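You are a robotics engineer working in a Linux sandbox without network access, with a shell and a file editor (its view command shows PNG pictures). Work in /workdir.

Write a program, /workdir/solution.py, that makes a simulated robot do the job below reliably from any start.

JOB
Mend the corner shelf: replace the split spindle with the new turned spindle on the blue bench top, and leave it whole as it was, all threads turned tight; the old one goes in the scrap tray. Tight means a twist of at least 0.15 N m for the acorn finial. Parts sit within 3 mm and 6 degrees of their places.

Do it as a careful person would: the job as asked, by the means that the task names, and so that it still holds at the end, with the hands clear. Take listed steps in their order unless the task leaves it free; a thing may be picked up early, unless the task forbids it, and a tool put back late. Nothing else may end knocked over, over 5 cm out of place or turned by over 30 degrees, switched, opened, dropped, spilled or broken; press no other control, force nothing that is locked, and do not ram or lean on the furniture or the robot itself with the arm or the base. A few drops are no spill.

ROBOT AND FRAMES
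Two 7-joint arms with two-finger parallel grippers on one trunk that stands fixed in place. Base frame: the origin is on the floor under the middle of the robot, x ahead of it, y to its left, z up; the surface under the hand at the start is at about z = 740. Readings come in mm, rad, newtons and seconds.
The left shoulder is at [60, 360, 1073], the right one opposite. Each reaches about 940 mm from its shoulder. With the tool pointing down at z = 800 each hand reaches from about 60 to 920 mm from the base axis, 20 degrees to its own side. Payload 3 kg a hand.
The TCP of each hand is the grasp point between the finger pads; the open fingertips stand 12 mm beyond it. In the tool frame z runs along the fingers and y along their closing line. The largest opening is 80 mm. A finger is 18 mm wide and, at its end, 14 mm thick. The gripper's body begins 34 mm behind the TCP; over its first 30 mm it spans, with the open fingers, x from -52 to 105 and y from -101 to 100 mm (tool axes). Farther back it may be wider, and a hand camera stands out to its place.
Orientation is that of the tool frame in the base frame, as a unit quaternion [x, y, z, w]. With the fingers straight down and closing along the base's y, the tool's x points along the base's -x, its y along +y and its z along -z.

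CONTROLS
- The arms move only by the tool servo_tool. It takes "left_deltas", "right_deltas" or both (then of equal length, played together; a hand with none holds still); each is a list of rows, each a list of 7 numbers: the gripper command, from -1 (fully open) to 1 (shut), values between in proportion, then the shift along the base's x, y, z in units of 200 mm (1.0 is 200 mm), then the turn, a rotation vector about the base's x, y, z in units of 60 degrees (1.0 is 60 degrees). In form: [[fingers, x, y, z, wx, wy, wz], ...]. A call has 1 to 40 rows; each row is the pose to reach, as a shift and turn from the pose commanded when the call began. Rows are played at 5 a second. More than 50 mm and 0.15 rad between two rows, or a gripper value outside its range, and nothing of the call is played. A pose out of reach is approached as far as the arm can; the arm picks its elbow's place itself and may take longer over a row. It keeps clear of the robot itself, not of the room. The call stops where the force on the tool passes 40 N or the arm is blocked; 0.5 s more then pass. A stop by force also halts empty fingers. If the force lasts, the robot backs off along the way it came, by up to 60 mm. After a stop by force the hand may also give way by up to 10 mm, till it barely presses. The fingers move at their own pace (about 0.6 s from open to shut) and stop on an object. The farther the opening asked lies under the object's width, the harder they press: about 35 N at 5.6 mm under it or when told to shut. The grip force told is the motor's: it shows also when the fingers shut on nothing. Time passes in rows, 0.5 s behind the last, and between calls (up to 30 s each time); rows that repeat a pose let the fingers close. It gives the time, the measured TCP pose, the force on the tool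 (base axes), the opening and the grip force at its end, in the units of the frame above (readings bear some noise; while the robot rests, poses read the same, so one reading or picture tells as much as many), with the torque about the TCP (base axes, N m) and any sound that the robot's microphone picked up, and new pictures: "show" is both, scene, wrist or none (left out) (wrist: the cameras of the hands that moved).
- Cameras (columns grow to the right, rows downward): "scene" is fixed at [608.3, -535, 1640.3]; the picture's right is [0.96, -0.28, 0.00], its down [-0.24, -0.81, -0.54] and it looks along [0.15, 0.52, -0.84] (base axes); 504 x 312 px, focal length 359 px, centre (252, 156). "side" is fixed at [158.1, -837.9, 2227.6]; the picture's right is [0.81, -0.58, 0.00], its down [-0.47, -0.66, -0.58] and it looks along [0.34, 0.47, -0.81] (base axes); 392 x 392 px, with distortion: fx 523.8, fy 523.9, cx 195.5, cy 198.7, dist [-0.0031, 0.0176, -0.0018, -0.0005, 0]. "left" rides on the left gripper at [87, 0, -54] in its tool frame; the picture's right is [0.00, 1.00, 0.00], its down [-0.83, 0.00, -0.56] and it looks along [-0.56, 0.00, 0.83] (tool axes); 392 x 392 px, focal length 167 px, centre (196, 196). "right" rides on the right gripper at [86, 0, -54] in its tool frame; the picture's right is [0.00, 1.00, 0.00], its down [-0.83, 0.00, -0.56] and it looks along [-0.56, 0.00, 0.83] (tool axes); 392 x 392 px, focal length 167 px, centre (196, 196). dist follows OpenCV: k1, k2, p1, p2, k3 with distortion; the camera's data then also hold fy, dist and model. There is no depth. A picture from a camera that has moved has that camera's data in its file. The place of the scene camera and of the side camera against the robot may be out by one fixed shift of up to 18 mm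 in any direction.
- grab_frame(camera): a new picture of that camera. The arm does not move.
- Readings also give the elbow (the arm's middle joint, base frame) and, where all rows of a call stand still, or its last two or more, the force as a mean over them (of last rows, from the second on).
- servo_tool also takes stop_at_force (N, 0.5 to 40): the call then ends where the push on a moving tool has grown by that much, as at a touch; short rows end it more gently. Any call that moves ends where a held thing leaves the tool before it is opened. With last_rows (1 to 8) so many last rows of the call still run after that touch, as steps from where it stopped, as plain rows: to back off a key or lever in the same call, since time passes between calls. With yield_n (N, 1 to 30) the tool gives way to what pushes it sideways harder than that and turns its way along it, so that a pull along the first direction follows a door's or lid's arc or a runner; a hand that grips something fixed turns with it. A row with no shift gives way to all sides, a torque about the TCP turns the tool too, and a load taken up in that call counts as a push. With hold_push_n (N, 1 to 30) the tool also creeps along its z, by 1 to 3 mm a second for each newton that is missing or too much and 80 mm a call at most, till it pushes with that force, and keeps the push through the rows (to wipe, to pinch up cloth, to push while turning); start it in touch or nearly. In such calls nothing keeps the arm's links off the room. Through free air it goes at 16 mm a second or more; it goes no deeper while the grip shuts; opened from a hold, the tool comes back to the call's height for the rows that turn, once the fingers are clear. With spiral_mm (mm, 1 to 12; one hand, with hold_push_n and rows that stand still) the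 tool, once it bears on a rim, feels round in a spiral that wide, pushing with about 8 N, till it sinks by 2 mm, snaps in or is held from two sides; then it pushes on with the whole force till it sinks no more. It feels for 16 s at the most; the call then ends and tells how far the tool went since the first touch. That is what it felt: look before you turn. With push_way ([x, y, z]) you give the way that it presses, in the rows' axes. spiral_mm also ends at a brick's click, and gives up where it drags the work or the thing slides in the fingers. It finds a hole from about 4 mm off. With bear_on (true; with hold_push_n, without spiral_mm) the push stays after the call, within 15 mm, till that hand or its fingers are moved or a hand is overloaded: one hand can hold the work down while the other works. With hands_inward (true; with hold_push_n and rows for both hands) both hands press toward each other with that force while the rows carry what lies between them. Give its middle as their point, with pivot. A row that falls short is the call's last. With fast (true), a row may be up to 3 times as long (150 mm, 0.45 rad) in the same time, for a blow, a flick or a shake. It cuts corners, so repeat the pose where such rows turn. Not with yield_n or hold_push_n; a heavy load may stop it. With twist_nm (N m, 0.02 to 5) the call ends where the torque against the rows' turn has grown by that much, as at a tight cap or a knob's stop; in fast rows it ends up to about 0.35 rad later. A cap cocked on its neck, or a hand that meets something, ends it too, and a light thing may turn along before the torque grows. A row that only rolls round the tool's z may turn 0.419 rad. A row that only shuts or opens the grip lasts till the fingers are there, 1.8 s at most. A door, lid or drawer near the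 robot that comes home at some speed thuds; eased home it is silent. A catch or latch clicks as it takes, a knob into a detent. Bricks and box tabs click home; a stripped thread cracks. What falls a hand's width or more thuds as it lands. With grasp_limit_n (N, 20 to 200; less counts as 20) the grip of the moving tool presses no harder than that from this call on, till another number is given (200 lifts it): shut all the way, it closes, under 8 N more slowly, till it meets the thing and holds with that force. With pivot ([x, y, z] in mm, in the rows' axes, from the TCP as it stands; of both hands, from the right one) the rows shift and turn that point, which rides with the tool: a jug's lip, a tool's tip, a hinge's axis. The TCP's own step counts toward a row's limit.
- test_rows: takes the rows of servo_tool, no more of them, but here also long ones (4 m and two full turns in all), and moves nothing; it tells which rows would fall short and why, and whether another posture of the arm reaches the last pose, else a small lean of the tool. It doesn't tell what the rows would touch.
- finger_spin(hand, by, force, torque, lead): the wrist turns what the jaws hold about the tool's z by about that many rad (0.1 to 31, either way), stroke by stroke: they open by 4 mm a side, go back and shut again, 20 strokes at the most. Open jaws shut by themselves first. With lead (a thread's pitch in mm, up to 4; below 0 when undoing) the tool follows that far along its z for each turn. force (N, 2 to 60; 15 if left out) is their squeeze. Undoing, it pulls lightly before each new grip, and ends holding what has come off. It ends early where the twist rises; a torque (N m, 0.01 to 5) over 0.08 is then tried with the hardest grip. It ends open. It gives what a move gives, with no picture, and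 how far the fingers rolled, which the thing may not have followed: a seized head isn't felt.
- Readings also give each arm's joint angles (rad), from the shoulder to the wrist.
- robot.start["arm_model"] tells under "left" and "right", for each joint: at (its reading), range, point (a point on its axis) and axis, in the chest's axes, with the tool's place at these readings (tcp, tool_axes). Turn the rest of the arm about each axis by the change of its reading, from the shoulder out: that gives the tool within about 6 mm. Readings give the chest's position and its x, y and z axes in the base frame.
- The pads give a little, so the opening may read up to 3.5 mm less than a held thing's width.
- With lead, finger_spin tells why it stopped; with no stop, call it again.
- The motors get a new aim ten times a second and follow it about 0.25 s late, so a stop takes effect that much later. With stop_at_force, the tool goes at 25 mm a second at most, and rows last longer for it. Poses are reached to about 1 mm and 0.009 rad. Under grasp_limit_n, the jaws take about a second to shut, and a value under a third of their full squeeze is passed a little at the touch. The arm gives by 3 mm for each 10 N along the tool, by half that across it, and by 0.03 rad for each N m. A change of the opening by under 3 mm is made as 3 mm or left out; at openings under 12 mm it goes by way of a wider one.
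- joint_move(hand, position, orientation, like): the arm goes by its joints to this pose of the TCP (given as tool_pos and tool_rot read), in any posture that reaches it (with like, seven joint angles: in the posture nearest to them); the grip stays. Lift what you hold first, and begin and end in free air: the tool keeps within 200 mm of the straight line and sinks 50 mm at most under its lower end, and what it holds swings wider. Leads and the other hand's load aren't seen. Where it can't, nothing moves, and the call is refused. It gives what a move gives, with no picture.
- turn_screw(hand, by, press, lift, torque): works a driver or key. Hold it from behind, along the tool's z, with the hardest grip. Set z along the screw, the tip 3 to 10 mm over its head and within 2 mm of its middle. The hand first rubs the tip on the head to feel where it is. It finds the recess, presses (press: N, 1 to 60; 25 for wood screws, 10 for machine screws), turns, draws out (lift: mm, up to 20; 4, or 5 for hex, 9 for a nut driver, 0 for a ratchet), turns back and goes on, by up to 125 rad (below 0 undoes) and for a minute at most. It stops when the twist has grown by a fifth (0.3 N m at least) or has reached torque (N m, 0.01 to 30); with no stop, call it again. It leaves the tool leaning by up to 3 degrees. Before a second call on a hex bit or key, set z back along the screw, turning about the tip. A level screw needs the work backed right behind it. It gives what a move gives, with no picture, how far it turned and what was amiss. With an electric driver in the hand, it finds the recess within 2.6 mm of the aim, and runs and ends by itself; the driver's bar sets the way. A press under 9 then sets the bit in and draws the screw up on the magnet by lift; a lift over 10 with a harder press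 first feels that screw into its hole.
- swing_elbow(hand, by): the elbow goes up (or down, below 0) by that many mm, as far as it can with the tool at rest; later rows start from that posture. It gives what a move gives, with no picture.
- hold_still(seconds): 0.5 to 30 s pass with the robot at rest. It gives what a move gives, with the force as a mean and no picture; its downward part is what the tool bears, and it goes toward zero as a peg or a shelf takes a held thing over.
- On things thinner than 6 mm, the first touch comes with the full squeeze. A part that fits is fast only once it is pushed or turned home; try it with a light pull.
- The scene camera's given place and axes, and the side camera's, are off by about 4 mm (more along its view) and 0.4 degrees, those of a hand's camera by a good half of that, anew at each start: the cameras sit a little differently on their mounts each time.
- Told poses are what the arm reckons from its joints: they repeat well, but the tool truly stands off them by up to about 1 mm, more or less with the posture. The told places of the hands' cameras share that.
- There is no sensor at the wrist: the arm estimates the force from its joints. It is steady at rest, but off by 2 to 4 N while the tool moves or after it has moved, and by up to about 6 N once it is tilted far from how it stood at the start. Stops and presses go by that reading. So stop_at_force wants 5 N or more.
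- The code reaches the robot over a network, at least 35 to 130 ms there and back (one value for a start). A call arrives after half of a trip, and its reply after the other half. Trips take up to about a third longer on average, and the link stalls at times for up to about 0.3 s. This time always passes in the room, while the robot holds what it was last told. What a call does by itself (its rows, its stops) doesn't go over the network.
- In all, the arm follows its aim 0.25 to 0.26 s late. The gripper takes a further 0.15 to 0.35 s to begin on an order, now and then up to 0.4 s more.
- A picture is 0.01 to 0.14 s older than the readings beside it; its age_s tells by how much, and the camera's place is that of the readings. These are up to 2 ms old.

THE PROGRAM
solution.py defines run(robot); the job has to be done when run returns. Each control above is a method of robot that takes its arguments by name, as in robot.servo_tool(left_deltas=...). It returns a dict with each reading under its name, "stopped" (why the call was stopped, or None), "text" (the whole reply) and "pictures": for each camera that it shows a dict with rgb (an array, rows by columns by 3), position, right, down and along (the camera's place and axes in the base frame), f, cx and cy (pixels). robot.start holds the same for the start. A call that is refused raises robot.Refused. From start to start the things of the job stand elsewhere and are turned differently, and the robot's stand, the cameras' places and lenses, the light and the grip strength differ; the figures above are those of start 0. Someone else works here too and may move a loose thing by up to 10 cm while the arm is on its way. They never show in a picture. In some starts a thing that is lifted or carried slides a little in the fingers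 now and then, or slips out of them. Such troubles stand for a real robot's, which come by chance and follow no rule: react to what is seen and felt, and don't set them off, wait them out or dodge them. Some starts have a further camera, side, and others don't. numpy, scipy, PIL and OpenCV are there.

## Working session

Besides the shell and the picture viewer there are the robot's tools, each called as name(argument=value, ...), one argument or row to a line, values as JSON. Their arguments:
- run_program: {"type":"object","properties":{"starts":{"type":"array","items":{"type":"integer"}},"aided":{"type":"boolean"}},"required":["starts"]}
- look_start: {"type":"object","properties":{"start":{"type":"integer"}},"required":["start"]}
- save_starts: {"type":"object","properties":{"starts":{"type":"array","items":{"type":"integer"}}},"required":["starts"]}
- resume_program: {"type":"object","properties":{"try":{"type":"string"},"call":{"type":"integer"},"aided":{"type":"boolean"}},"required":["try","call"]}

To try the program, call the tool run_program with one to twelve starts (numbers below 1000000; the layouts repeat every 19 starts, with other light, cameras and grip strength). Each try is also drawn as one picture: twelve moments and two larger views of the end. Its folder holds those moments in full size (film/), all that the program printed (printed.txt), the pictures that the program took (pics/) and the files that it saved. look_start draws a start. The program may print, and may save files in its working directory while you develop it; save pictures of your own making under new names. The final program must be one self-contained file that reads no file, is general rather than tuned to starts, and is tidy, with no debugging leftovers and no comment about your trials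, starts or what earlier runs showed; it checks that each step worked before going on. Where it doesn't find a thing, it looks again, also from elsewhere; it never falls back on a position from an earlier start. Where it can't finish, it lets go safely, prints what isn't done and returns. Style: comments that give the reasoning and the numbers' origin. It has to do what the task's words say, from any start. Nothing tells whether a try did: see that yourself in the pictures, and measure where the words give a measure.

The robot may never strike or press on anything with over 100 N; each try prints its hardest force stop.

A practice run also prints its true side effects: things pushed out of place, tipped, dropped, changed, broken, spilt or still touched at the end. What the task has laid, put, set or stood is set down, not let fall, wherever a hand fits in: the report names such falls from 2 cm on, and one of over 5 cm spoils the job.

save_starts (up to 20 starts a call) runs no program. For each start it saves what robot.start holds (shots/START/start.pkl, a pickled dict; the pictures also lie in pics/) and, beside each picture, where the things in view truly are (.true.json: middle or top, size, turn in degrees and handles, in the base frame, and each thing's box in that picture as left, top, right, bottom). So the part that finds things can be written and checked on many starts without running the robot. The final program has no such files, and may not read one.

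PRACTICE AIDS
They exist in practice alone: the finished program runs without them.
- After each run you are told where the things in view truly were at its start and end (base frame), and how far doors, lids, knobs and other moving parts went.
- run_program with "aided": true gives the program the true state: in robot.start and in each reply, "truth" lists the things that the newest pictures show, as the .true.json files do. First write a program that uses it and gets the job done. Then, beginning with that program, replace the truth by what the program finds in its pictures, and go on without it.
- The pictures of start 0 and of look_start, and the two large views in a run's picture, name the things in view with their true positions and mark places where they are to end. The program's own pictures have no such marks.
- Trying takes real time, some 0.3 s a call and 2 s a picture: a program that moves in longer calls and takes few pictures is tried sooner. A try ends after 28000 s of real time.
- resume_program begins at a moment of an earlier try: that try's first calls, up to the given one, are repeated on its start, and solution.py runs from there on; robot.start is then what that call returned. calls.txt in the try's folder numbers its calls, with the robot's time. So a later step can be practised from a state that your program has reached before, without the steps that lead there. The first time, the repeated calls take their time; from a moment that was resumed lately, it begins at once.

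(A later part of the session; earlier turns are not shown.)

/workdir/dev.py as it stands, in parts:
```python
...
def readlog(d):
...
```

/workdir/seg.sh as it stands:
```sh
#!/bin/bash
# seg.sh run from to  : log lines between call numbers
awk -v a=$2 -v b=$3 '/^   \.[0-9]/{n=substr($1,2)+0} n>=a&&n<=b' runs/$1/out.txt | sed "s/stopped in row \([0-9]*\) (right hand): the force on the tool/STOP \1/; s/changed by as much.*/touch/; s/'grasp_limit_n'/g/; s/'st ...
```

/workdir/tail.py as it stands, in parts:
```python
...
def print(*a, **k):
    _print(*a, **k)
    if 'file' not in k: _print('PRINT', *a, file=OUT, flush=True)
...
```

```bash
cd /workdir; grep "FORCED" runs/025_start53/out.txt; grep "STEP 1..\|FORCED\|hunt@\|PRINT Try" runs/025_start51/out.txt | sed 's/array//; s/  */ /g' | cut -c1-150; ./seg.sh 025_start51 0 3 100; grep -c leant runs/025*/out.txt;  python - <<'EOF'
from vd import *
L=readlog('runs/025_start53'); last=None
for i,(n,k,v) in enumerate(L[:260]):
    for x in v.get('truth') or []:
        if 'split' in x['name'] and i>160 and x['centre']!=last: print(i,x['centre'],x['tilt']); last=x['centre']
EOF
```

```text
FORCED DROP split spindle [ 436.5 -112.   913. ] -0.4
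STEP 1 call 0 real 0: find the shelf, the new spindle and the tray
FORCED DROP split spindle [ 550.2 -650.1 913.8] -0.2
STEP 100 call 174 part 5
 hunt@178 split spindle 0.99 [ 613.97 -672.98 747.81 161. ] err (([-0.72, 0.06, -0.08]), 'tilt', 89.8, 90) 10s
FORCED DROP lower rail [ 640.5 -178.1 872.1] -0.4
STEP 101 call 254 part 10
 hunt@258 lower rail 0.96 [ 703.18 -141.18 740.13 125.27] err (([-0.15, 0.33, 0.13]), 'tilt', 1.3, 0) 17s
 hunt@266 lower rail 0.96 [ 703.04 -141.48 740.46 125.39] err (([-0.14, 0.12, 0.46]), 'tilt', 0.2, 0) 16s
 hunt@321 first finial 0.98 [700.11 -30.09 765.67 -18.19] err (([-0.62, 0.11, -0.32]), 'tilt', 129.1, 129) 8s
 hunt@397 first finial 0.99 [ 374.5 -598.8 739.56 49.04] err (([-0.66, 0.05, -0.44]), 'tilt', 0.7, 0) 8s
FORCED DROP first finial [ 624.9 -649.7 876.9] -0.9
STEP 102 call 420 part 12
 hunt@427 first finial 1.0 [ 755.38 -473.05 752.59 54.05] err (([-1.05, 0.78, -0.17]), 'tilt', 89.3, 90) 10s
 hunt@435 first finial 1.0 [ 755.31 -473.48 752.62 -126.35] err (([-0.94, 0.21, -0.58]), 'tilt', 90.6, 90) 9s
 hunt@489 first finial 0.99 [373.66 76.94 739.49 -41.4 ] err (([-0.52, -0.09, -0.51]), 'tilt', 0.5, 0) 8s
FORCED DROP upper rail [ 625.1 -699.8 874.5] -0.2
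STEP 103 call 534 part 11
 hunt@538 upper rail 0.94 [ 561.44 -684.73 758.26 71.76] err (([-0.15, 0.37, 0.26]), 'tilt', 179.8, 180) 17s
FORCED DROP split spindle [ 600.6 -650.3 914.1] 0.2
STEP 104 call 648 part 5
 hunt@652 split spindle 0.99 [ 616.7 -643.77 748.45 19.17] err (([-1.04, 0.38, 0.13]), 'tilt', 90.5, 90) 11s
FORCED DROP lower rail [ 635.8 -173.6 874.1] 0.2
STEP 105 call 749 part 10
 hunt@753 lower rail 0.89 [ 606.54 -204.43 777.64 -108.04] err (([-0.74, 0.46, -0.36]), 'tilt', 179.4, 180) 17s
PRINT Trying to recover 5: the lower rail slipped out of the fingers
 hunt@823 lower rail 0.81 [ 340.85 -646.88 752.2 -53.93] err (([-1.08, 0.58, 0.3 ]), 'tilt', 89.4, 90) 19s
 hunt@831 lower rail 0.81 [ 341.28 -647.29 752.66 129.04] err (([-0.66, 0.17, 0.47]), 'tilt', 91.2, 90) 16s
PRINT Trying to recover 5: the lower rail slipped out of the fingers
 hunt@854 lower rail 0.79 [ 365.84 -624.63 752.54 -14.69] err (([-0.06, -0.18, 0.54]), 'tilt', 90.0, 90) 20s
 hunt@865 lower rail 0.76 [ 365.9 -624.56 752.58 95.06] err (([ 0.01, -0.12, 0.56]), 'tilt', 90.1, 90) 19s
PRINT Trying to recover 5: the right hand can't get to [ 426. 82. 1047.]
PRINT Trying to recover 5: the lower rail slipped out of the fingers
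 hunt@960 lower rail 0.96 [ 699.21 -674.48 740.47 -88.4 ] err (([-0.91, 0.5 , 0.47]), 'tilt', 1.1, 0) 17s
 hunt@992 corner finial 0.95 [ 547.46 -412.15 752.04 -147.6 ] err (([-0.57, 0.68, -0.29]), 'tilt', 88.0, 90) 10s
 hunt@1000 corner finial 0.89 [ 547.51 -412.4 753.26 -147.6 ] err (([-0.45, 0.29, -0.19]), 'tilt', 91.4, 90) 10s
PRINT Trying to drop 6: the corner finial slipped out of the fingers
 hunt@1047 corner finial 0.96 [ 621.94 -850.95 752.85 -66.27] err (([-0.27, -0.04, -0.55]), 'tilt', 91.2, 90) 10s
 hunt@1055 corner finial 0.97 [ 621.43 -850.86 752.62 -68.32] err (([-0.78, 0.05, -0.69]), 'tilt', 90.9, 90) 8s
 hunt@1112 corner finial 1.0 [ 600.14 -675.03 739.42 -140.49] err (([-0.11, -0.14, -0.59]), 'tilt', 0.8, 0) 9s
FORCED DROP corner finial [ 593.9 -162.4 875.2] -0.2
STEP 106 call 1136 part 13
 hunt@1140 corner finial 1.0 [532.4 -57.82 752.83 121.97] err (([-0.76, 0.56, -0.22]), 'tilt', 90.2, 90) 9s
 hunt@1148 corner finial 1.0 [532.68 -57.82 752.47 127.74] err (([-0.49, 0.54, -0.43]), 'tilt', 89.7, 90) 9s
FORCED DROP split spindle [ 674.8 -600.1 914.2] 0.0
STEP 107 call 1239 part 5
 hunt@1243 split spindle 0.99 [ 686.97 -590.87 748.51 53.75] err (([-0.59, 0.8 , 0.1 ]), 'tilt', 90.6, 90) 11s
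 hunt@1334 upper rail 0.98 [ 484.13 -532.88 739.9 -87.13] err (([-0.24, 0.08, -0.12]), 'tilt', 3.0, 0) 16s
 hunt@1342 upper rail 0.96 [ 483.06 -533.13 740.27 -87.1 ] err (([-0.7 , -0.13, 0.27]), 'tilt', 0.8, 0) 12s
FORCED DROP upper rail [ 324.6 -724.9 873.3] 0.0
STEP 108 call 1365 part 11
 hunt@1369 upper rail 0.97 [ 324.05 -718.32 740.15 -87.11] err (([-0.82, -0.32, 0.15]), 'tilt', 0.2, 0) 12s
FORCED DROP split spindle [ 637. -276.1 913.1] -0.2
STEP 109 call 1414 part 5
 hunt@1418 split spindle 0.99 [ 729.02 -354.32 747.23 141.42] err (([-0.73, 0.31, -0.26]), 'tilt', 89.2, 90) 5s
 hunt@1426 split spindle 0.99 [ 728.76 -354.43 748.04 141.5 ] err (([-0.96, 0.25, -0.05]), 'tilt', 90.1, 90) 5s
FORCED DROP third finial [ 517.4 -146.9 876.7] -0.9
STEP 110 call 1529 part 14
 hunt@1536 third finial 0.98 [602.44 -47.14 752.63 108.38] err (([-0.96, -0.3 , -0.26]), 'tilt', 89.7, 90) 5s
 hunt@1544 third finial 0.99 [602.44 -47.43 752.18 108. ] err (([-0.87, -0.56, -0.76]), 'tilt', 89.8, 90) 5s
 hunt@1599 third finial 1.0 [ 575.23 -676.15 739.49 -151.11] err (([-0.97, 0.59, -0.51]), 'tilt', 1.0, 0) 5s
FORCED DROP lower rail [425.1 174.8 873.4] 0.0
STEP 111 call 1640 part 10
 hunt@1644 lower rail 0.99 [420.41 169.8 739.99 60.35] err (([-1.16, 0.29, -0.03]), 'tilt', 3.3, 0) 11s
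STEP 1 call 0 real 0: find the shelf, the new spindle and the tray
 .1 2s l 0 [539.3, 360.7, 1140.1] q3 -0.229 q7 0.044 F [1.3, -0.3, -0.6] w 80.1 0.0 {'position': [54
 .2 4s l 0 [369.7, 360.1, 1200.0] q3 0.0 q7 -0.003 F [0.9, -0.5, -1.1] w 80.1 0.0 {'position': [370,
 .3 6s r 8 [466.7, -206.4, 1140.3] q3 0.281 q7 -0.096 F [-1.2, -1.6, -0.3] w 80.1 0.1 
 search@4 shelf 0.99 [ 640.14 -204.28 740. 157.56] err [-1.81 -0.48 -0.08]
runs/025_start51/out.txt:0
runs/025_start53/out.txt:0
161 [705.0, -131.0, 790.0] 0
191 [705.0, -130.0, 803.0] 0
193 [705.0, -131.0, 822.0] 0
194 [705.0, -130.0, 896.0] 0
195 [723.0, -138.0, 895.0] 0
196 [680.0, -248.0, 895.0] 0
197 [454.0, -158.0, 896.0] 0
198 [437.0, -112.0, 896.0] 0
199 [286.0, -420.0, 8.0] 90
```

```bash
cd /workdir && ls && wc -l src/*.py && cat build.sh mkdev.sh tail.py
```

```text
__pycache__
build.sh
dev.py
dimfit.py
dims.py
drill.py
ed.py
fv.py
hv.py
mend.py
mkdev.sh
mont.py
pics
runs
seed.txt
seg.sh
shots
slips.py
solution.py
src
src_v1
start0
stress.py
summ.py
t1.py
t10.py
t11.py
t12.py
t13.py
t14.py
t2.py
t3.py
t4.py
t5.py
t6.py
t7.py
t8.py
t9.py
tail.py
truth.py
vd.py
vt.py
  194 src/a_models.py
  321 src/b_vision.py
  199 src/c_hand.py
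  743 src/d_job.py
 1457 total
#!/bin/bash
cd /workdir && cat src/*.py > mend.py
#!/bin/bash
# usage: [EXTRA=file] mkdev.sh STOP [run step]   -> development solution.py
cd /workdir && ./build.sh
R=None
if [ -n "$2" ]; then C=$(grep "^STEP $3 " runs/$2/out.txt | awk '{print $4}'); R="('$2',$3,$C)"; echo "resume call $C"; fi
(cat mend.py tail.py $EXTRA; echo "STOP=${1:-0}; RESUME=$R") > solution.py
python -c "import solution"


# ---- development harness (not part of the program)
import sys, time, pickle, traceback
sys.path.insert(0, '/workdir')
from dev import Rec, extra
from dims import shelf_from
np.set_printoptions(precision=2, suppress=True, linewidth=220)
OUT = None
def log(*a): _print(*a, file=OUT, flush=True)
class Rec2(Rec):
    n = 0
    def _put(s, n, k, v):
        Rec._put(s, n, k, v)
        if n == 'start': return
        Rec2.n += 1
        if n != 'grab_frame':
            side = 'left' if 'left_deltas' in k or k.get('hand') == 'left' else 'right'
            o = {a: b for a, b in k.items() if 'deltas' not in a and a != 'hand'}
            log(f"   .{Rec2.n} {v['clock']:.0f}s {side[0]} {len(k.get(side+'_deltas',[]))}", v[side+'_tool_pos'], 'q3', v[side+'_joint angles'][2], 'q7', v[side+'_joint angles'][6], 'F', v[side+'_ft_force'], 'w', v[side+'_grip_width'], v[side+'_gripper_force'], o or '', ' | '.join(x for x in extra(v).split(' | ') if 'so far' not in x)[:150])
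        else: Rec2.truth = v.get('truth')
def kind(shape):
    for n, s in (('shelf', BOARD), ('acorn', FINIAL), ('spindle', SPINDLE), ('rail', LOWER_RAIL), ('block', BLOCK), ('tray', TRAY)):
        if shape[0][1].shape == s[0][1].shape and shape[0][0] == s[0][0]: return n
def err(shape, W, T):
    k = kind(shape)
    if not T or W is None: return ''
    try:
        if k == 'shelf':
            o, a, R = shelf_from(T); S = pose(*o, 740, a); c = [65, 65, 0]
            return np.r_[(moved(W, c) - moved(S, c))[:2], np.degrees(wrapped(yaw_of(W) - a))]
        c = moved(W, {'acorn': (0, 0, 19), 'spindle': (0, 0, 38), 'rail': (2, 0, 9), 'block': (0, 0, 49), 'tray': (0, 0, 17)}[k])
        t = min((t for t in T if {'block': 'spindle'}.get(k, k) in t['name'] and 'centre' in t), key=lambda t: np.linalg.norm(c - t['centre']))
        return c - t['centre'], 'tilt', round(float(np.degrees(np.arccos(np.clip(W[2, 2], -1, 1)))), 1), t['tilt']
    except Exception: return '?'
_fit, _search, _hunt, _look, _blemish, _attempt = fit, search, hunt, Hand.look, blemish, Job.attempt
DEPTH = [0]; FITS = None
small = lambda ps: [(l, p.astype(np.float32)) for l, p in ps]
def fit(shape, start, pictures, others=(), freedom=ON_BENCH, axes=None, **k):
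    mount = pictures[0].mount.copy()
    W, m = _fit(shape, start, pictures, others, freedom, axes, **k)
    if not DEPTH[0]:
        held = axes is not None and np.allclose(axes[:3, 3], pictures[0].tool[:3, 3])
        pickle.dump(([p.n for p in pictures], small(shape), start, small(others), freedom, axes, k, mount, W, m), FITS); FITS.flush()
        log(f"  fit@{pictures[0].n}", 'held' if held else '', kind(shape), round(m, 2), (inv(pictures[0].tool) @ W)[:3, 3] if held else np.r_[W[:3, 3], np.degrees(yaw_of(W))], 'err', err(shape, W, pictures[0].truth),
            pictures[0].mount * [1, 1, 1, 1e3, 1e3, 1e3] if k.get('calibrate') else '')
    return W, m
def search(shape, picture, *a, **k):
    DEPTH[0] += 1
    try: W, m = _search(shape, picture, *a, **k)
    finally: DEPTH[0] -= 1
    log(f"  search@{picture.n}", kind(shape), round(m, 2), None if W is None else np.r_[W[:3, 3], np.degrees(yaw_of(W))], 'err', err(shape, W, picture.truth))
    return W, m
def hunt(part, pictures, centre, radius, others, *a, **k):
    DEPTH[0] += 1; t = time.time()
    try: W, m = _hunt(part, pictures, centre, radius, others, *a, **k)
    finally: DEPTH[0] -= 1
    with open('hunts.pkl', 'ab') as f: pickle.dump(([p.n for p in pictures], part.name, JOB.all.index(part), centre, radius, pictures[0].mount.copy(), snapshot(JOB), W, m), f)
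    log(f"  hunt@{pictures[0].n}", part.name, round(m, 2), None if W is None else np.r_[W[:3, 3], np.degrees(yaw_of(W))], 'err', err(part.shape, W, sum((p.truth or [] for p in pictures), [])), f'{time.time()-t:.0f}s')
    return W, m
def blemish(picture, spindle, others):
    b = _blemish(picture, spindle, others)
    if b: log(f"  blemish@{picture.n}", spindle[:2, 3].round(), round(b, 3))
    return b
def look(self):
    p = _look(self); p.n = Rec2.n - N0; p.truth = Rec2.truth
    if self.load and p.truth:
        t = min((t for t in p.truth if 'centre' in t), key=lambda t: np.linalg.norm(p.tool[:3, 3] - t['centre']) + 1e3 * (self.load.name.split()[-1] not in t['name']))
        log(f'  inhand@{p.n}', t['name'], moved(inv(p.tool), t['centre']).round(1), 'tilt', t.get('tilt'))
    return p
Hand.look = look
def snapshot(self):
    def enc(v):
        if isinstance(v, (Thing, Hand)): return ('ref', self.all.index(v))
        if isinstance(v, list) and v and isinstance(v[0], Thing): return ('refs', [self.all.index(t) for t in v])
        return v
    return [{a: enc(v) for a, v in vars(o).items() if a not in ('robot', 'reply', 'all', 'shape', 'rest')} for o in self.all + [self]]
def restore(self, st):
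    objs = self.all = self.things + [self.hand, self.idle]
    for o, d in zip(objs + [self], st):
        for a, v in d.items():
            if isinstance(v, tuple) and v[0] == 'ref': v = objs[v[1]]
            if isinstance(v, tuple) and v[0] == 'refs': v = [objs[i] for i in v[1]]
            setattr(o, a, v)
HOOK = None
def attempt(self, what, step):
    global K, JOB
    K += 1; JOB = self
    if RESUME and K <= RESUME[1]:
        if K < RESUME[1]: return True
        restore(self, pickle.load(open(f'/workdir/runs/{RESUME[0]}/state{K}.pkl', 'rb')))
    if not hasattr(self, 'all'): self.all = self.things + [self.hand, self.idle]
    pickle.dump(snapshot(self), open(f'state{K}.pkl', 'wb'))
    log(f"STEP {K} call {Rec2.n} real {time.time()-T0:.0f}: {what}")
    if STOP and K >= STOP: raise SystemExit
    if HOOK: HOOK(self, K)
    return _attempt(self, what, step)
Job.attempt = attempt
_run, _print = run, print
def print(*a, **k):
    _print(*a, **k)
    if 'file' not in k: _print('PRINT', *a, file=OUT, flush=True)
def run(robot):
    global OUT, FITS, K, T0, N0
    OUT, FITS, K, T0 = open('out.txt', 'w'), open('fits.pkl', 'wb'), 0, time.time()
    N0 = Rec2.n = RESUME[2] if RESUME else 0
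    robot = Rec2(robot)
    if 'right_tool_pos' not in robot.start: robot.start = robot.hold_still(seconds=0.5)
    try: _run(robot)
    except SystemExit: pass
    except Exception: print(traceback.format_exc()[-900:])
```

```bash
cd /workdir && cat src/a_models.py
```

```text
"""Mend the corner shelf: swap its split spindle for the new one.

The spindles are caught between the board and two rails, which three acorn
finials clamp on the posts' studs. So the finials and the rails come off and
wait on the bench, the spindles change places, and all goes back in reverse.
The right hand does all of it. Things are found by matching measured shapes to
its camera's pictures, afresh before every grasp and every fitting. A part that
slips out of the fingers is hunted for, stood up again and taken anew.

Lengths are in mm and angles in rad. A pose is a 4 x 4 matrix.
"""
import itertools
from functools import partial

import cv2
import numpy as np
from numpy.linalg import inv
from scipy.ndimage import map_coordinates, maximum_filter1d
from scipy.optimize import least_squares
from scipy.spatial import cKDTree
from scipy.spatial.transform import Rotation

# ---------------------------------------------------------------- the things
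# Sizes are measured on close-up pictures. The shelf's frame lies on the bench
# under the corner post, x along the lower rail and y along the upper one.
BENCH = 740.0
SPAN = 197.0                # from post to post
BOARD_TOP = 20.0
RAIL_SEAT = 80.0            # the posts' shoulders
RAIL_TOP = 98.0
STUD_TOP = 105.0
TENON = 8.0                 # length of a spindle's round end
POSTS = [(0.0, SPAN), (0.0, 0.0), (SPAN, 0.0)]
SOCKETS = [(SPAN * k / 4, 0.0) for k in (1, 2, 3)] + [(0.0, SPAN * k / 4) for k in (1, 2, 3)]

RING = 20                   # points round a circle

# What a surface looks like; NOTHING is the bench, OTHER any thing but the one looked for.
NOTHING, DARK, STEEL, WOOD, PALE, RED, OTHER, HIDDEN = range(8)


class Failed(Exception):
    """A step did not work out."""


class NoRoom(Failed):
    """The hand can't get to where it is needed."""


def pose(x=0.0, y=0.0, z=0.0, yaw=0.0, pitch=0.0, roll=0.0):
    result = np.eye(4)
    result[:3, :3] = Rotation.from_euler("ZYX", [yaw, pitch, roll]).as_matrix()
    result[:3, 3] = x, y, z
    return result


def moved(frame, points):
    return np.asarray(points, float) @ frame[:3, :3].T + frame[:3, 3]


def raised(frame, height):
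    return pose(z=height) @ frame


def gap(a, b):
    return np.linalg.norm(a[:3, 3] - b[:3, 3])


def twist(a, b):
    return Rotation.from_matrix(a[:3, :3] @ b[:3, :3].T).magnitude()


def yaw_of(frame):
    return np.arctan2(-frame[0, 1], frame[1, 1])


def heading(vector):
    return np.arctan2(vector[1], vector[0])


def unit(vectors):
    return vectors / (np.linalg.norm(vectors, axis=-1, keepdims=True) + 1e-9)


def wrapped(angle):
    return (angle + np.pi) % (2 * np.pi) - np.pi


def prism(look, corners, low, high):
    """A convex piece: its look, and points some 10 mm apart along its edges."""
    corners = np.array(corners, float)
    rim = np.vstack([np.linspace(a, b, int(np.linalg.norm(b - a) / 10) + 1, endpoint=False)
                     for a, b in zip(corners, np.roll(corners, -1, axis=0))])
    return look, np.array([(x, y, z) for z in (low, high) for x, y in rim])


def box(look, x0, x1, half_width, low, high):
    return prism(look, [(x0, -half_width), (x1, -half_width), (x1, half_width), (x0, half_width)], low, high)


def turned(look, *sections):
    """The convex pieces of a lathe-turned thing; a section lists (height, radius)."""
    angles = np.linspace(0, 2 * np.pi, RING, endpoint=False)
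    return [(look, np.array([(r * np.cos(a), r * np.sin(a), z) for z, r in section for a in angles]))
            for section in sections]


def placed(shape, frame):
    return [(look, moved(frame, points)) for look, points in shape]


def drilled(x0, x1, low, high, x):
    """A length of rail with a stud hole at x."""
    return [box(WOOD, x0, x1, 12, low, high)] + placed(HOLE, pose(x, 0, high)) + placed(HOLE, pose(x, 0, low, 0, np.pi))


FINIAL = turned(DARK, [(0, 10.2), (2.5, 10.2), (7.5, 7.7)], [(7.5, 7.7), (13.5, 12.6), (25, 12.6), (38, 1.7)])
SPINDLE = turned(WOOD, [(0, 2.5), (1.5, 4), (8, 4)], [(8, 7), (12, 7), (16, 5)],
                 [(16, 5), (30, 7.5), (46, 7.5), (60, 5)],
                 [(60, 5), (64, 7), (68, 7)], [(68, 4), (74.5, 4), (76, 2.5)])
POST = (turned(WOOD, [(20, 11), (29, 11), (34, 8)], [(34, 8), (50, 11), (66, 8)], [(66, 8), (71, 11), (80, 11)])
        + turned(STEEL, [(RAIL_SEAT, 3), (89, 3)], [(89, 3), (RAIL_TOP, 3)], [(RAIL_TOP, 3), (STUD_TOP, 3)]))
ARC = [(240 * np.cos(a) - 18, 240 * np.sin(a) - 18) for a in np.linspace(0, np.pi / 2, 40)]
BOARD = [prism(WOOD, [(-18, -18)] + ARC, 0, BOARD_TOP)] + [p for xy in POSTS for p in placed(POST, pose(*xy))]
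BOARD_FACE = [(x - 18, y - 18, BOARD_TOP) for x in range(0, 240, 12) for y in range(0, 240, 12) if np.hypot(x, y) < 240]
# A rail's frame lies on its underside, midway between its stud holes, with the half lap at -x.
HOLE = turned(DARK, [(0, 3.6)])
MORTISES = [p for k in (-1, 0, 1) for p in placed(turned(DARK, [(0, 4.2)]), pose(SPAN * k / 4, pitch=np.pi))]
LOWER_RAIL = drilled(-86.5, 114.5, 0, 18, SPAN / 2) + drilled(-110.5, -86.5, 0, 9, -SPAN / 2) + MORTISES
UPPER_RAIL = drilled(-86.5, 114.5, 0, 18, SPAN / 2) + drilled(-110.5, -86.5, 9, 18, -SPAN / 2) + MORTISES
# The block that holds the new spindle, about that spindle.
BLOCK = [box(PALE, -35, 85, 25, 0, 19)]
BLOCK_HOLES = [pose(z=11), pose(50, z=11)]
TRAY = [box(RED, -75, 75, 55, 0, 35)]


class Thing:
    """Something on the bench, or else on a base: another thing or the hand. Its place is told from there."""

    def __init__(self, name, shape, base=None, place=None):
        self.name, self.shape, self.base, self.place, self.lost = name, shape, base, place, False

    @property
    def pose(self):
        return self.base.pose @ self.place if self.base else self.place

    @property
    def root(self):
        return self.base if isinstance(self.base, Thing) else self


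class Part(Thing):
    """A thing that gets carried.

    The fingers take it hold mm over its foot, where it is width mm thick. Its spine is a frame
    in its middle with x along it, from foot to head; lying, it is taken neck mm along that. Its core
    is a rounded box that outlines it roughly: half the length, width and height, and the rounding.
    """

    def __init__(self, name, shape, shelf, seat):
        super().__init__(name, shape, shelf, seat)
        self.seat, self.fitted = seat, True

    def lose(self, how):
        self.base, self.place, self.lost, self.fitted = None, self.pose, True, False
        return Failed(f"the {self.name} {how}")


class Finial(Part):
    hold, width, spine, neck, core = 19.5, 25, pose(z=19, pitch=-np.pi / 2), 0, (6.5, 0, 0, 12)


class Spindle(Part):
    hold, width, spine, neck, core = 56, 15, pose(z=38, pitch=-np.pi / 2), 10, (26, 0, 0, 7)


class Rail(Part):
    hold, width, spine, neck, core = 16, 24, pose(2, 0, 9, np.pi), 77, (112, 12, 9, 0)


def pieces_of(things):
    return [piece for thing in things if thing.root.place is not None and not thing.lost
            for piece in placed(thing.shape, thing.pose)]


def points_of(pieces):
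    return np.vstack([np.zeros((0, 3))] + [points for _, points in pieces])


def middle(pieces):
    points = points_of(pieces)
    return (points.min(0) + points.max(0))[:2] / 2
```

```bash
cd /workdir && cat src/b_vision.py
```

```text
# -------------------------------------------------------------------- seeing
def ramp(value, low, high):
    return np.clip((value - low) / (high - low), 0, 1)


def spaced(corners, gap):
    """Points gap apart round a polygon, and the side that each lies on."""
    loop = np.vstack([corners, corners[:1]])
    along = np.r_[0, np.cumsum(np.linalg.norm(np.diff(loop, axis=0), axis=1))]
    marks = np.arange(gap / 2, along[-1], gap)
    return np.column_stack([np.interp(marks, along, c) for c in loop.T]), np.searchsorted(along, marks) - 1


class Picture:
    """A hand camera's picture, with its geometry and its colours sorted."""

    def __init__(self, shot, tool, opening, mount):
        self.rgb = shot["rgb"].astype(np.float32)
        self.position = np.array(shot["position"], float)
        self.axes = np.array([shot["right"], shot["down"], shot["along"]], float)
        self.focal, self.centre = shot["f"], np.array([shot["cx"], shot["cy"]]) - 0.5
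        self.tool, self.mount = tool, mount
        # Colour ratios don't change with shadows; the constant tames the grain in the dark.
        red, green, blue = cv2.GaussianBlur(self.rgb, (0, 0), 0.6).transpose(2, 0, 1)
        self.warmth = (red - blue) / (red + blue + 12)
        self.redness = (red - green) / (red + green + 12)
        self.light = np.log(red + green + blue + 30)
        # The bench is blue to grey (warmth under 0.05), wood 0.2 to 0.5, the tray's redness about 0.5.
        cool = 1 - ramp(self.warmth, 0.05, 0.12)
        self.red = ramp(self.redness, 0.28, 0.38) * ramp(blue / (green + 5), 0.6, 0.75)
        self.wood = (1 - cool) * (1 - self.red)
        fingers = [[(x, side * (opening / 2 + y), z) for x in (-10, 10)
                    for y, z in ((2, 12), (15, 12), (30, -36), (2, -45), (30, -45))] for side in (-1, 1)]
        palm = [(x, y, z) for x, z in ((25, -34), (25, -52)) for y in (-100, 100)]
        body = [(HIDDEN, np.array(points)) for points in fingers + [palm]]
        self.hidden = cv2.dilate(self.draw(placed(body, tool)), np.ones((11, 11), np.uint8)) > 0
        # Paper is at least half as bright again as the bench.
        usual = np.median(self.light[~self.hidden & (cool >= cool[~self.hidden].max() / 2)])
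        self.paper = cool * ramp(self.light - usual, 0.36, 0.46)
        self.bench = cool - self.paper

    def seen_from(self, points, mount=None):
        """Points in the camera's axes; mount is the camera's small shift and turn off its told place."""
        mount = self.mount if mount is None else mount
        local = (points - self.position) @ self.axes.T
        return local + mount[:3] + np.cross(mount[3:], local)

    def project(self, points, mount=None):
        local = self.seen_from(points, mount)
        return self.centre + self.focal * local[..., :2] / np.maximum(local[..., 2:], 1.0)

    def outlines(self, pieces):
        """Each piece's look and outline, back to front: the camera is above, so higher pieces hide lower ones."""
        def order(piece):
            look, points = piece
            return round(points[:, 2].min()), look, -np.linalg.norm(points.mean(0) - self.position)
        for look, points in sorted(pieces, key=order):
            if len(points) == RING and np.linalg.det(points[:3] - self.position) > 0:
                continue                # a hole in a face that is turned away
            points = points[self.seen_from(points)[:, 2] > 12]
            if len(points) > 2:
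                yield look, points[cv2.convexHull(self.project(points).astype(np.float32), returnPoints=False)[:, 0]]

    def draw(self, pieces):
        """What each pixel should look like."""
        looks = np.zeros(self.rgb.shape[:2], np.uint8)
        for look, outline in self.outlines(pieces):
            cv2.fillConvexPoly(looks, np.round(self.project(outline) * 16).astype(np.int32), look, shift=4)
        return looks

    @staticmethod
    def read(image, pixels, order=1, outside=0):
        return map_coordinates(image, [pixels[..., 1], pixels[..., 0]], order=order, cval=outside)

    def pick(self, image, local):
        """A quicker read, at points in the camera's axes."""
        pixels = (self.centre + 0.5 + self.focal * local[..., :2] / np.maximum(local[..., 2:], 1.0)).astype(int)
        return image[pixels[..., 1].clip(0, image.shape[0] - 1), pixels[..., 0].clip(0, image.shape[1] - 1)]

    def strange_edges(self, known):
        """The edges that known pieces don't explain: at most 1 long, at twice the angle of their normals."""
        slopes = [cv2.Sobel(image, -1, 1, 0) / 4 + 1j * cv2.Sobel(image, -1, 0, 1) / 4
                  for image in (self.warmth, self.redness, 0.3 * self.light)]
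        edges = sum(slope ** 2 for slope in slopes)
        edges /= np.abs(edges) + 0.07 ** 2
        explained = np.pad(self.hidden[2:-2, 2:-2], 2, constant_values=True).astype(np.uint8)
        for _, outline in self.outlines(known):
            cv2.polylines(explained, [np.round(self.project(outline) * 16).astype(np.int32)], True, 1, 4, shift=4)
        # Only the board has room for a fallen part on it.
        explained |= self.draw([piece for piece in known if len(piece[1]) != len(BOARD[0][1])])
        return np.dstack([edges.real, edges.imag]).astype(np.float32) * (explained == 0)[..., None]

    def from_above(self, image, xs, ys, z, unseen=0.0):
        """An image spread on the level z, indexed by x and y."""
        grid = np.stack(np.meshgrid(xs, ys, [z], indexing="ij"), axis=-1)[:, :, 0]
        return self.read(np.where(self.hidden, np.float32(unseen), image), self.project(grid), outside=unseen)

    def edges(self, pieces, others, reach):
        """Look for the pieces' outlines within reach pixels of where they are expected.

        Gives outline points, their outward normals in the picture, the pixels where
        the edge was found, and whether it was distinct there.
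        """
        looks = self.draw(pieces + [(max(look, OTHER), points) for look, points in others])
        looks[self.hidden] = HIDDEN
        points, normals, kinds = [np.zeros((0, 3))], [np.zeros((0, 2))], []
        for look, outline in self.outlines(pieces):
            marks, sides = spaced(outline, np.clip(np.ptp(outline, axis=0).max() / 20, 0.4, 2.5))
            side = (self.project(np.roll(outline, -1, axis=0)) - self.project(outline))[sides]
            points.append(marks)
            normals.append(side[:, ::-1] * [1, -1] / (np.linalg.norm(side, axis=1, keepdims=True) + 1e-9))
            kinds += [look] * len(marks)
        points, normals, kinds = np.vstack(points), np.vstack(normals), np.array(kinds)
        pixels = self.project(points)
        deep, inner, outer, beyond, far = (self.read(looks, pixels + step * normals, 0, HIDDEN)
                                           for step in (-3, -1, 1.5, 3.5, reach))
        usable = ((inner == kinds) & (outer != kinds) & (outer == beyond) & (deep != HIDDEN) & (far != HIDDEN)
                  & (kinds != STEEL) & (np.isin(outer, (NOTHING, PALE, OTHER)) | (outer == WOOD) & (kinds == DARK)))
        points, normals, kinds, pixels, outer = (a[usable] for a in (points, normals, kinds, pixels, outer))

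        # Across an edge, the measure that tells the two sides apart falls by 0.1 or more within 2 pixels.
        steps = np.arange(-reach - 1, reach + 1.01, 0.25)
        lines = pixels[:, None] + steps[:, None] * normals[:, None]
        profiles = np.array([self.read(image, lines) for image in (self.warmth, self.redness, self.light)])
        (warmer, redder, lighter), steps = profiles[..., :-8] - profiles[..., 8:], steps[4:-4]
        # Against another thing, either side may be the lighter or the warmer one.
        fall = np.select([test[:, None] for test in (outer != NOTHING, kinds == DARK, kinds == RED)],
                         [np.sqrt(warmer ** 2 + redder ** 2 + (0.3 * lighter) ** 2), np.hypot(warmer, 0.15 * lighter),
                          redder], warmer)
        peaks = np.where(fall == maximum_filter1d(fall, 9), np.minimum(fall, 0.25), 0)
        best = np.argmax(peaks * (1 - 0.5 * (steps / reach) ** 2), axis=1)
        distinct = (fall[np.arange(len(best)), best] > 0.07) & (np.abs(steps[best]) < reach)
        found = pixels + steps[best][:, None] * normals

        # Ratios favour the brighter side, so the edge is then set where the two colours mix half and half.
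        steps = np.linspace(-2, 2, 17)
        lines = found[:, None] + steps[:, None] * normals[:, None]
        colours = np.stack([self.read(self.rgb[..., c], lines) for c in range(3)], axis=-1)
        contrast = colours[:, :3].mean(1) - colours[:, -3:].mean(1)
        share = np.einsum("nsc,nc->ns", colours - colours[:, -3:].mean(1, keepdims=True), contrast)
        share = np.clip(share / ((contrast ** 2).sum(1, keepdims=True) + 1e-6), 0, 1)
        found += np.clip(4 * (share.mean(1) - 0.5), -1, 1)[:, None] * normals
        return points, normals, found, distinct


def nudge(change):
    result = np.eye(4)
    result[:3, :3] = Rotation.from_rotvec(change[3:]).as_matrix()
    result[:3, 3] = change[:3]
    return result


# How far a fit may expect to shift and turn something, along and about x, y and z.
ON_BENCH = np.array([8, 8, 0, 0, 0, 0.1])
ANYHOW = np.array([4, 4, 4, 0.15, 0.15, 0.15])
MOUNT_ERROR = np.array([2.5, 2.5, 3.5, 0.005, 0.005, 0.005])    # from the robot's data sheet


def fit(shape, start, pictures, others=(), freedom=ON_BENCH, axes=None, calibrate=False, reaches=(8, 5, 3, 2.5)):
    """Move a shape till its outlines lie on the pictures' edges.

    Gives its pose and the share of its outline that then matches. With calibrate, the
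    camera's place on the hand is corrected as well, which needs views from all round.
    """
    frame = np.eye(4) if axes is None else axes.copy()
    if axes is None:
        frame[:3, 3] = start[:3, 3]
    rest = inv(frame) @ start
    values, match = np.zeros(12 if calibrate else 6), 0.0

    def where(v):
        return frame @ nudge(v[:6] * freedom) @ rest

    def misses(v, sightings):
        now, mount = where(v), v[6:] * MOUNT_ERROR if calibrate else None
        return np.concatenate([((picture.project(moved(now, points), mount) - found) * normals).sum(1)
                               for picture, points, normals, found in sightings])

    for reach in reaches:
        now, sightings, expected = where(values), [], 0
        for picture in pictures:
            points, normals, found, distinct = picture.edges(placed(shape, now), list(others), reach)
            sightings.append((picture, moved(inv(now), points[distinct]), normals[distinct], found[distinct]))
            expected += len(points)
        if expected < 12:
            return start, 0.0
        values = least_squares(lambda v: np.r_[misses(v, sightings), np.repeat(v, 25) / 5], values,
                               loss="cauchy", f_scale=reach / 5, max_nfev=15).x
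        if calibrate:
            pictures[0].mount[:] = values[6:] * MOUNT_ERROR
        match = np.sum(np.abs(misses(values, sightings)) < 1.2) / expected
    return where(values), match


def search(shape, picture, centre, others, radius=330, step=4.0):
    """Find a shape on the bench within radius of centre. Gives what fit gives.

    The likely places are those where its colour fills it and bare bench surrounds it;
    the outline decides between them.
    """
    chance = np.random.default_rng(0)
    sizes = np.array([np.linalg.norm(np.ptp(points, axis=0)) ** 1.5 for _, points in shape])
    inside = np.array([points.mean(0) + np.sqrt(chance.uniform(0.1, 0.9)) * (chance.choice(points) - points.mean(0))
                       for _, points in (shape[k] for k in chance.choice(len(shape), 240, p=sizes / sizes.sum()))])
    corners = points_of(shape)
    plan = np.vstack([corners[:, :2] + 8 * np.array([np.cos(a), np.sin(a)]) for a in np.arange(8) * np.pi / 4])
    loop = cv2.convexHull(plan.astype(np.float32))[:, 0]
    around = np.pad(spaced(loop, cv2.arcLength(loop, True) / 50)[0], ((0, 0), (0, 1)))

    pad = int(np.linalg.norm(plan, axis=1).max() / step) + 2
    count = 2 * int(radius / step) + 1
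    xs, ys = (c + step * (np.arange(count + 2 * pad) - count // 2 - pad) for c in centre[:2])
    taken = cv2.dilate(picture.draw(others), np.ones((3, 3), np.uint8)) > 0
    own = {RED: picture.red, PALE: picture.wood + picture.paper}.get(shape[0][0], picture.wood)
    own = np.where(taken, np.float32(0.3), own)
    levels = np.round(inside[:, 2] / 5).astype(int)
    layers = {k: picture.from_above(own, xs, ys, BENCH + 5 * k, 0.5) for k in set(levels)}
    # The bench shows beside a thing's foot on its near side, and beside its top on the far side.
    bare = np.max([picture.from_above(np.where(taken, np.float32(0.7), picture.bench + picture.paper / 2), xs, ys, BENCH + z, 0.6)
                   for z in np.linspace(0, corners[:, 2].max(), 4)], axis=0)
    tests = [(inside, [layers[k] for k in levels]), (around, [bare] * len(around))]
    finds = []
    for yaw in np.radians(np.arange(0, 360, 5)):
        score = 1.0
        for points, layers in tests:
            cells = np.round(moved(pose(yaw=yaw), points)[:, :2] / step).astype(int) + pad
            score = score * sum(layer[i:i + count, j:j + count] for layer, (i, j) in zip(layers, cells)) / len(cells)
        i, j = np.unravel_index(score.argmax(), score.shape)
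        finds.append((score[i, j], pose(xs[i + pad], ys[j + pad], BENCH, yaw)))
    tried = []
    for score, start in sorted(finds, key=lambda find: -find[0]):
        if score > 0.4 and len(tried) < 6 and all(twist(start, other) > 0.3 for other, _, _, _ in tried):
            tried.append((start, score, *fit(shape, start, [picture], others, reaches=(8, 8, 5, 3, 2.5))))
    return max(tried, key=lambda t: t[1] * t[3])[2:] if tried else (None, 0.0)


def rough_scorer(core, pictures, others, ground):
    """A function that rates many spines at once (rows of x, y, z, yaw, pitch, roll).

    A core scores where it is wood-coloured and its outline runs along edges that no known thing explains.
    """
    length, width, height, rounding = core
    count = 3 + int(length / 12)
    angles = np.radians(np.r_[[0] * count, [180] * count, 45, 90, 135, 225, 270, 315])[:, None, None]
    stations = length * np.r_[np.tile(np.linspace(-0.95, 0.95, count), 2), 1, 1, 1, -1, -1, -1][:, None, None]
    maps = [picture.strange_edges(others) for picture in pictures]

    def rate(spines, blur):
        turns, total = Rotation.from_euler("ZYX", spines[:, 3:]).as_matrix(), 0
        for picture, edges in zip(pictures, maps):
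            along, side, up = np.einsum("ij,njk->kni", picture.axes, turns)
            centres = picture.seen_from(spines[:, :3])
            across = unit(np.cross(along, centres))
            normals = np.cos(angles) * across + np.sin(angles) * np.cross(unit(centres), across)
            out = rounding + width * np.abs((normals * side).sum(2)) + height * np.abs((normals * up).sum(2))
            axis = centres + stations * along
            found = picture.pick(cv2.GaussianBlur(edges, (0, 0), blur), axis + out[..., None] * normals)
            x, y, _ = normals.transpose(2, 0, 1)
            agreement = (found[..., 0] * (x * x - y * y) + found[..., 1] * 2 * x * y) / (x * x + y * y)
            total = total + (agreement * picture.pick(picture.wood, axis)).mean(0)
        ends = spines[:, :3] + np.array([-length, 0, length])[:, None, None] * turns[:, :, 0]
        return total * (ends[..., 2] - rounding - height > ground(ends) - 4).all(0)
    return rate


def hunt(part, pictures, centre, radius, others, ground, likely):
    """Find a part at a likely pose, or lying anyhow within radius of centre. Gives what fit gives."""
    chance, count = np.random.default_rng(0), 200000
    length, width, height, rounding = part.core
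    pitch = np.choose(chance.choice(3, count, p=(0.6, 0.15, 0.25)), (0, -np.pi / 2, chance.normal(0, 0.2, count)))
    roll = chance.choice((0, np.pi / 2), count)
    spots = centre + chance.uniform(-radius, radius, (count, 2))
    floor = np.maximum(ground(spots), BENCH + chance.uniform(-STUD_TOP, STUD_TOP, count))
    z = floor + rounding + length * np.abs(np.sin(pitch)) + np.cos(pitch) * np.where(roll, width, height)
    spines = np.column_stack([spots, z, chance.uniform(0, np.pi, count), pitch, roll])
    rate = rough_scorer(part.core, pictures, others, ground)
    scores = np.concatenate([rate(batch, 2) for batch in np.split(spines, 40)])
    # The best guesses climb by random steps, on ever sharper edges.
    for keep, blur in ((2000, 2), (800, 1), (300, 0.5)):
        spines = spines[np.argsort(-scores)]
        _, firsts = np.unique(np.round(spines[:, :3] / (4 + length / 8)), axis=0, return_index=True)
        spines = spines[np.sort(firsts)[:keep]]
        keep = len(spines)
        scores = rate(spines, blur)
        for _ in range(60):
            steps = chance.normal(size=(keep, 6)) * chance.uniform(0.2, 1, (keep, 1)) * blur
            trials = spines + steps * [2, 2, 2, 2 / length, 2 / length, 0.1]
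            trials[:, :3] += Rotation.from_euler("ZYX", spines[:, 3:]).apply([length / 10, 0, 0]) * chance.normal(size=(keep, 1))
            better = rate(trials, blur)
            spines[better > scores] = trials[better > scores]
            scores = np.maximum(scores, better)
    guesses = []
    for spine in (pose(*spines[k]) for k in np.argsort(-scores) if scores[k] > 0.6 * scores.max()):
        if len(guesses) < 4 and sum(gap(spine, other) < 8 + length for other in guesses) < 2:
            guesses.append(spine)
    # The core looks the same from either end and either way up; the true outline doesn't.
    starts = [guess @ pose(yaw=yaw, roll=roll) @ inv(part.spine)
              for guess in guesses for yaw in (0, np.pi) for roll in ((0, np.pi) if width else (0,))]
    finds = []
    for start in starts + likely:
        place, match = fit(part.shape, start, pictures, others, ANYHOW, start @ part.spine, reaches=(4, 3, 3, 2.5))
        points = points_of(placed(part.shape, place))
        finds.append((place, match * (points[:, 2] > ground(points) - 4).all()))
    return max(finds, key=lambda find: find[1])


def blemish(picture, spindle, others):
    """How sharply light and dark alternate across a spindle's belly, or None if it isn't in view."""
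    towards = picture.position - spindle[:3, 3]
    angles = np.arctan2(towards[1], towards[0]) + np.linspace(-0.65, 0.65, 9)
    points = spindle[:3, 3] + [[(7 * np.cos(a), 7 * np.sin(a), z) for a in angles] for z in range(24, 53, 2)]
    pixels = picture.project(points)
    covered = picture.read((picture.hidden | (picture.draw(others) > 0)).astype(np.uint8), pixels, 0, 1).any(1)
    if covered.mean() > 0.4 or np.hypot(*towards[:2]) < 0.5 * towards[2]:
        return None
    light = picture.read(np.log(picture.rgb.sum(2) + 30), pixels[~covered])
    # A sound spindle only shades off evenly to its sides.
    shading = np.polyval(np.polyfit(angles, light.mean(0), 1), angles)
    return np.std(light - shading)
```

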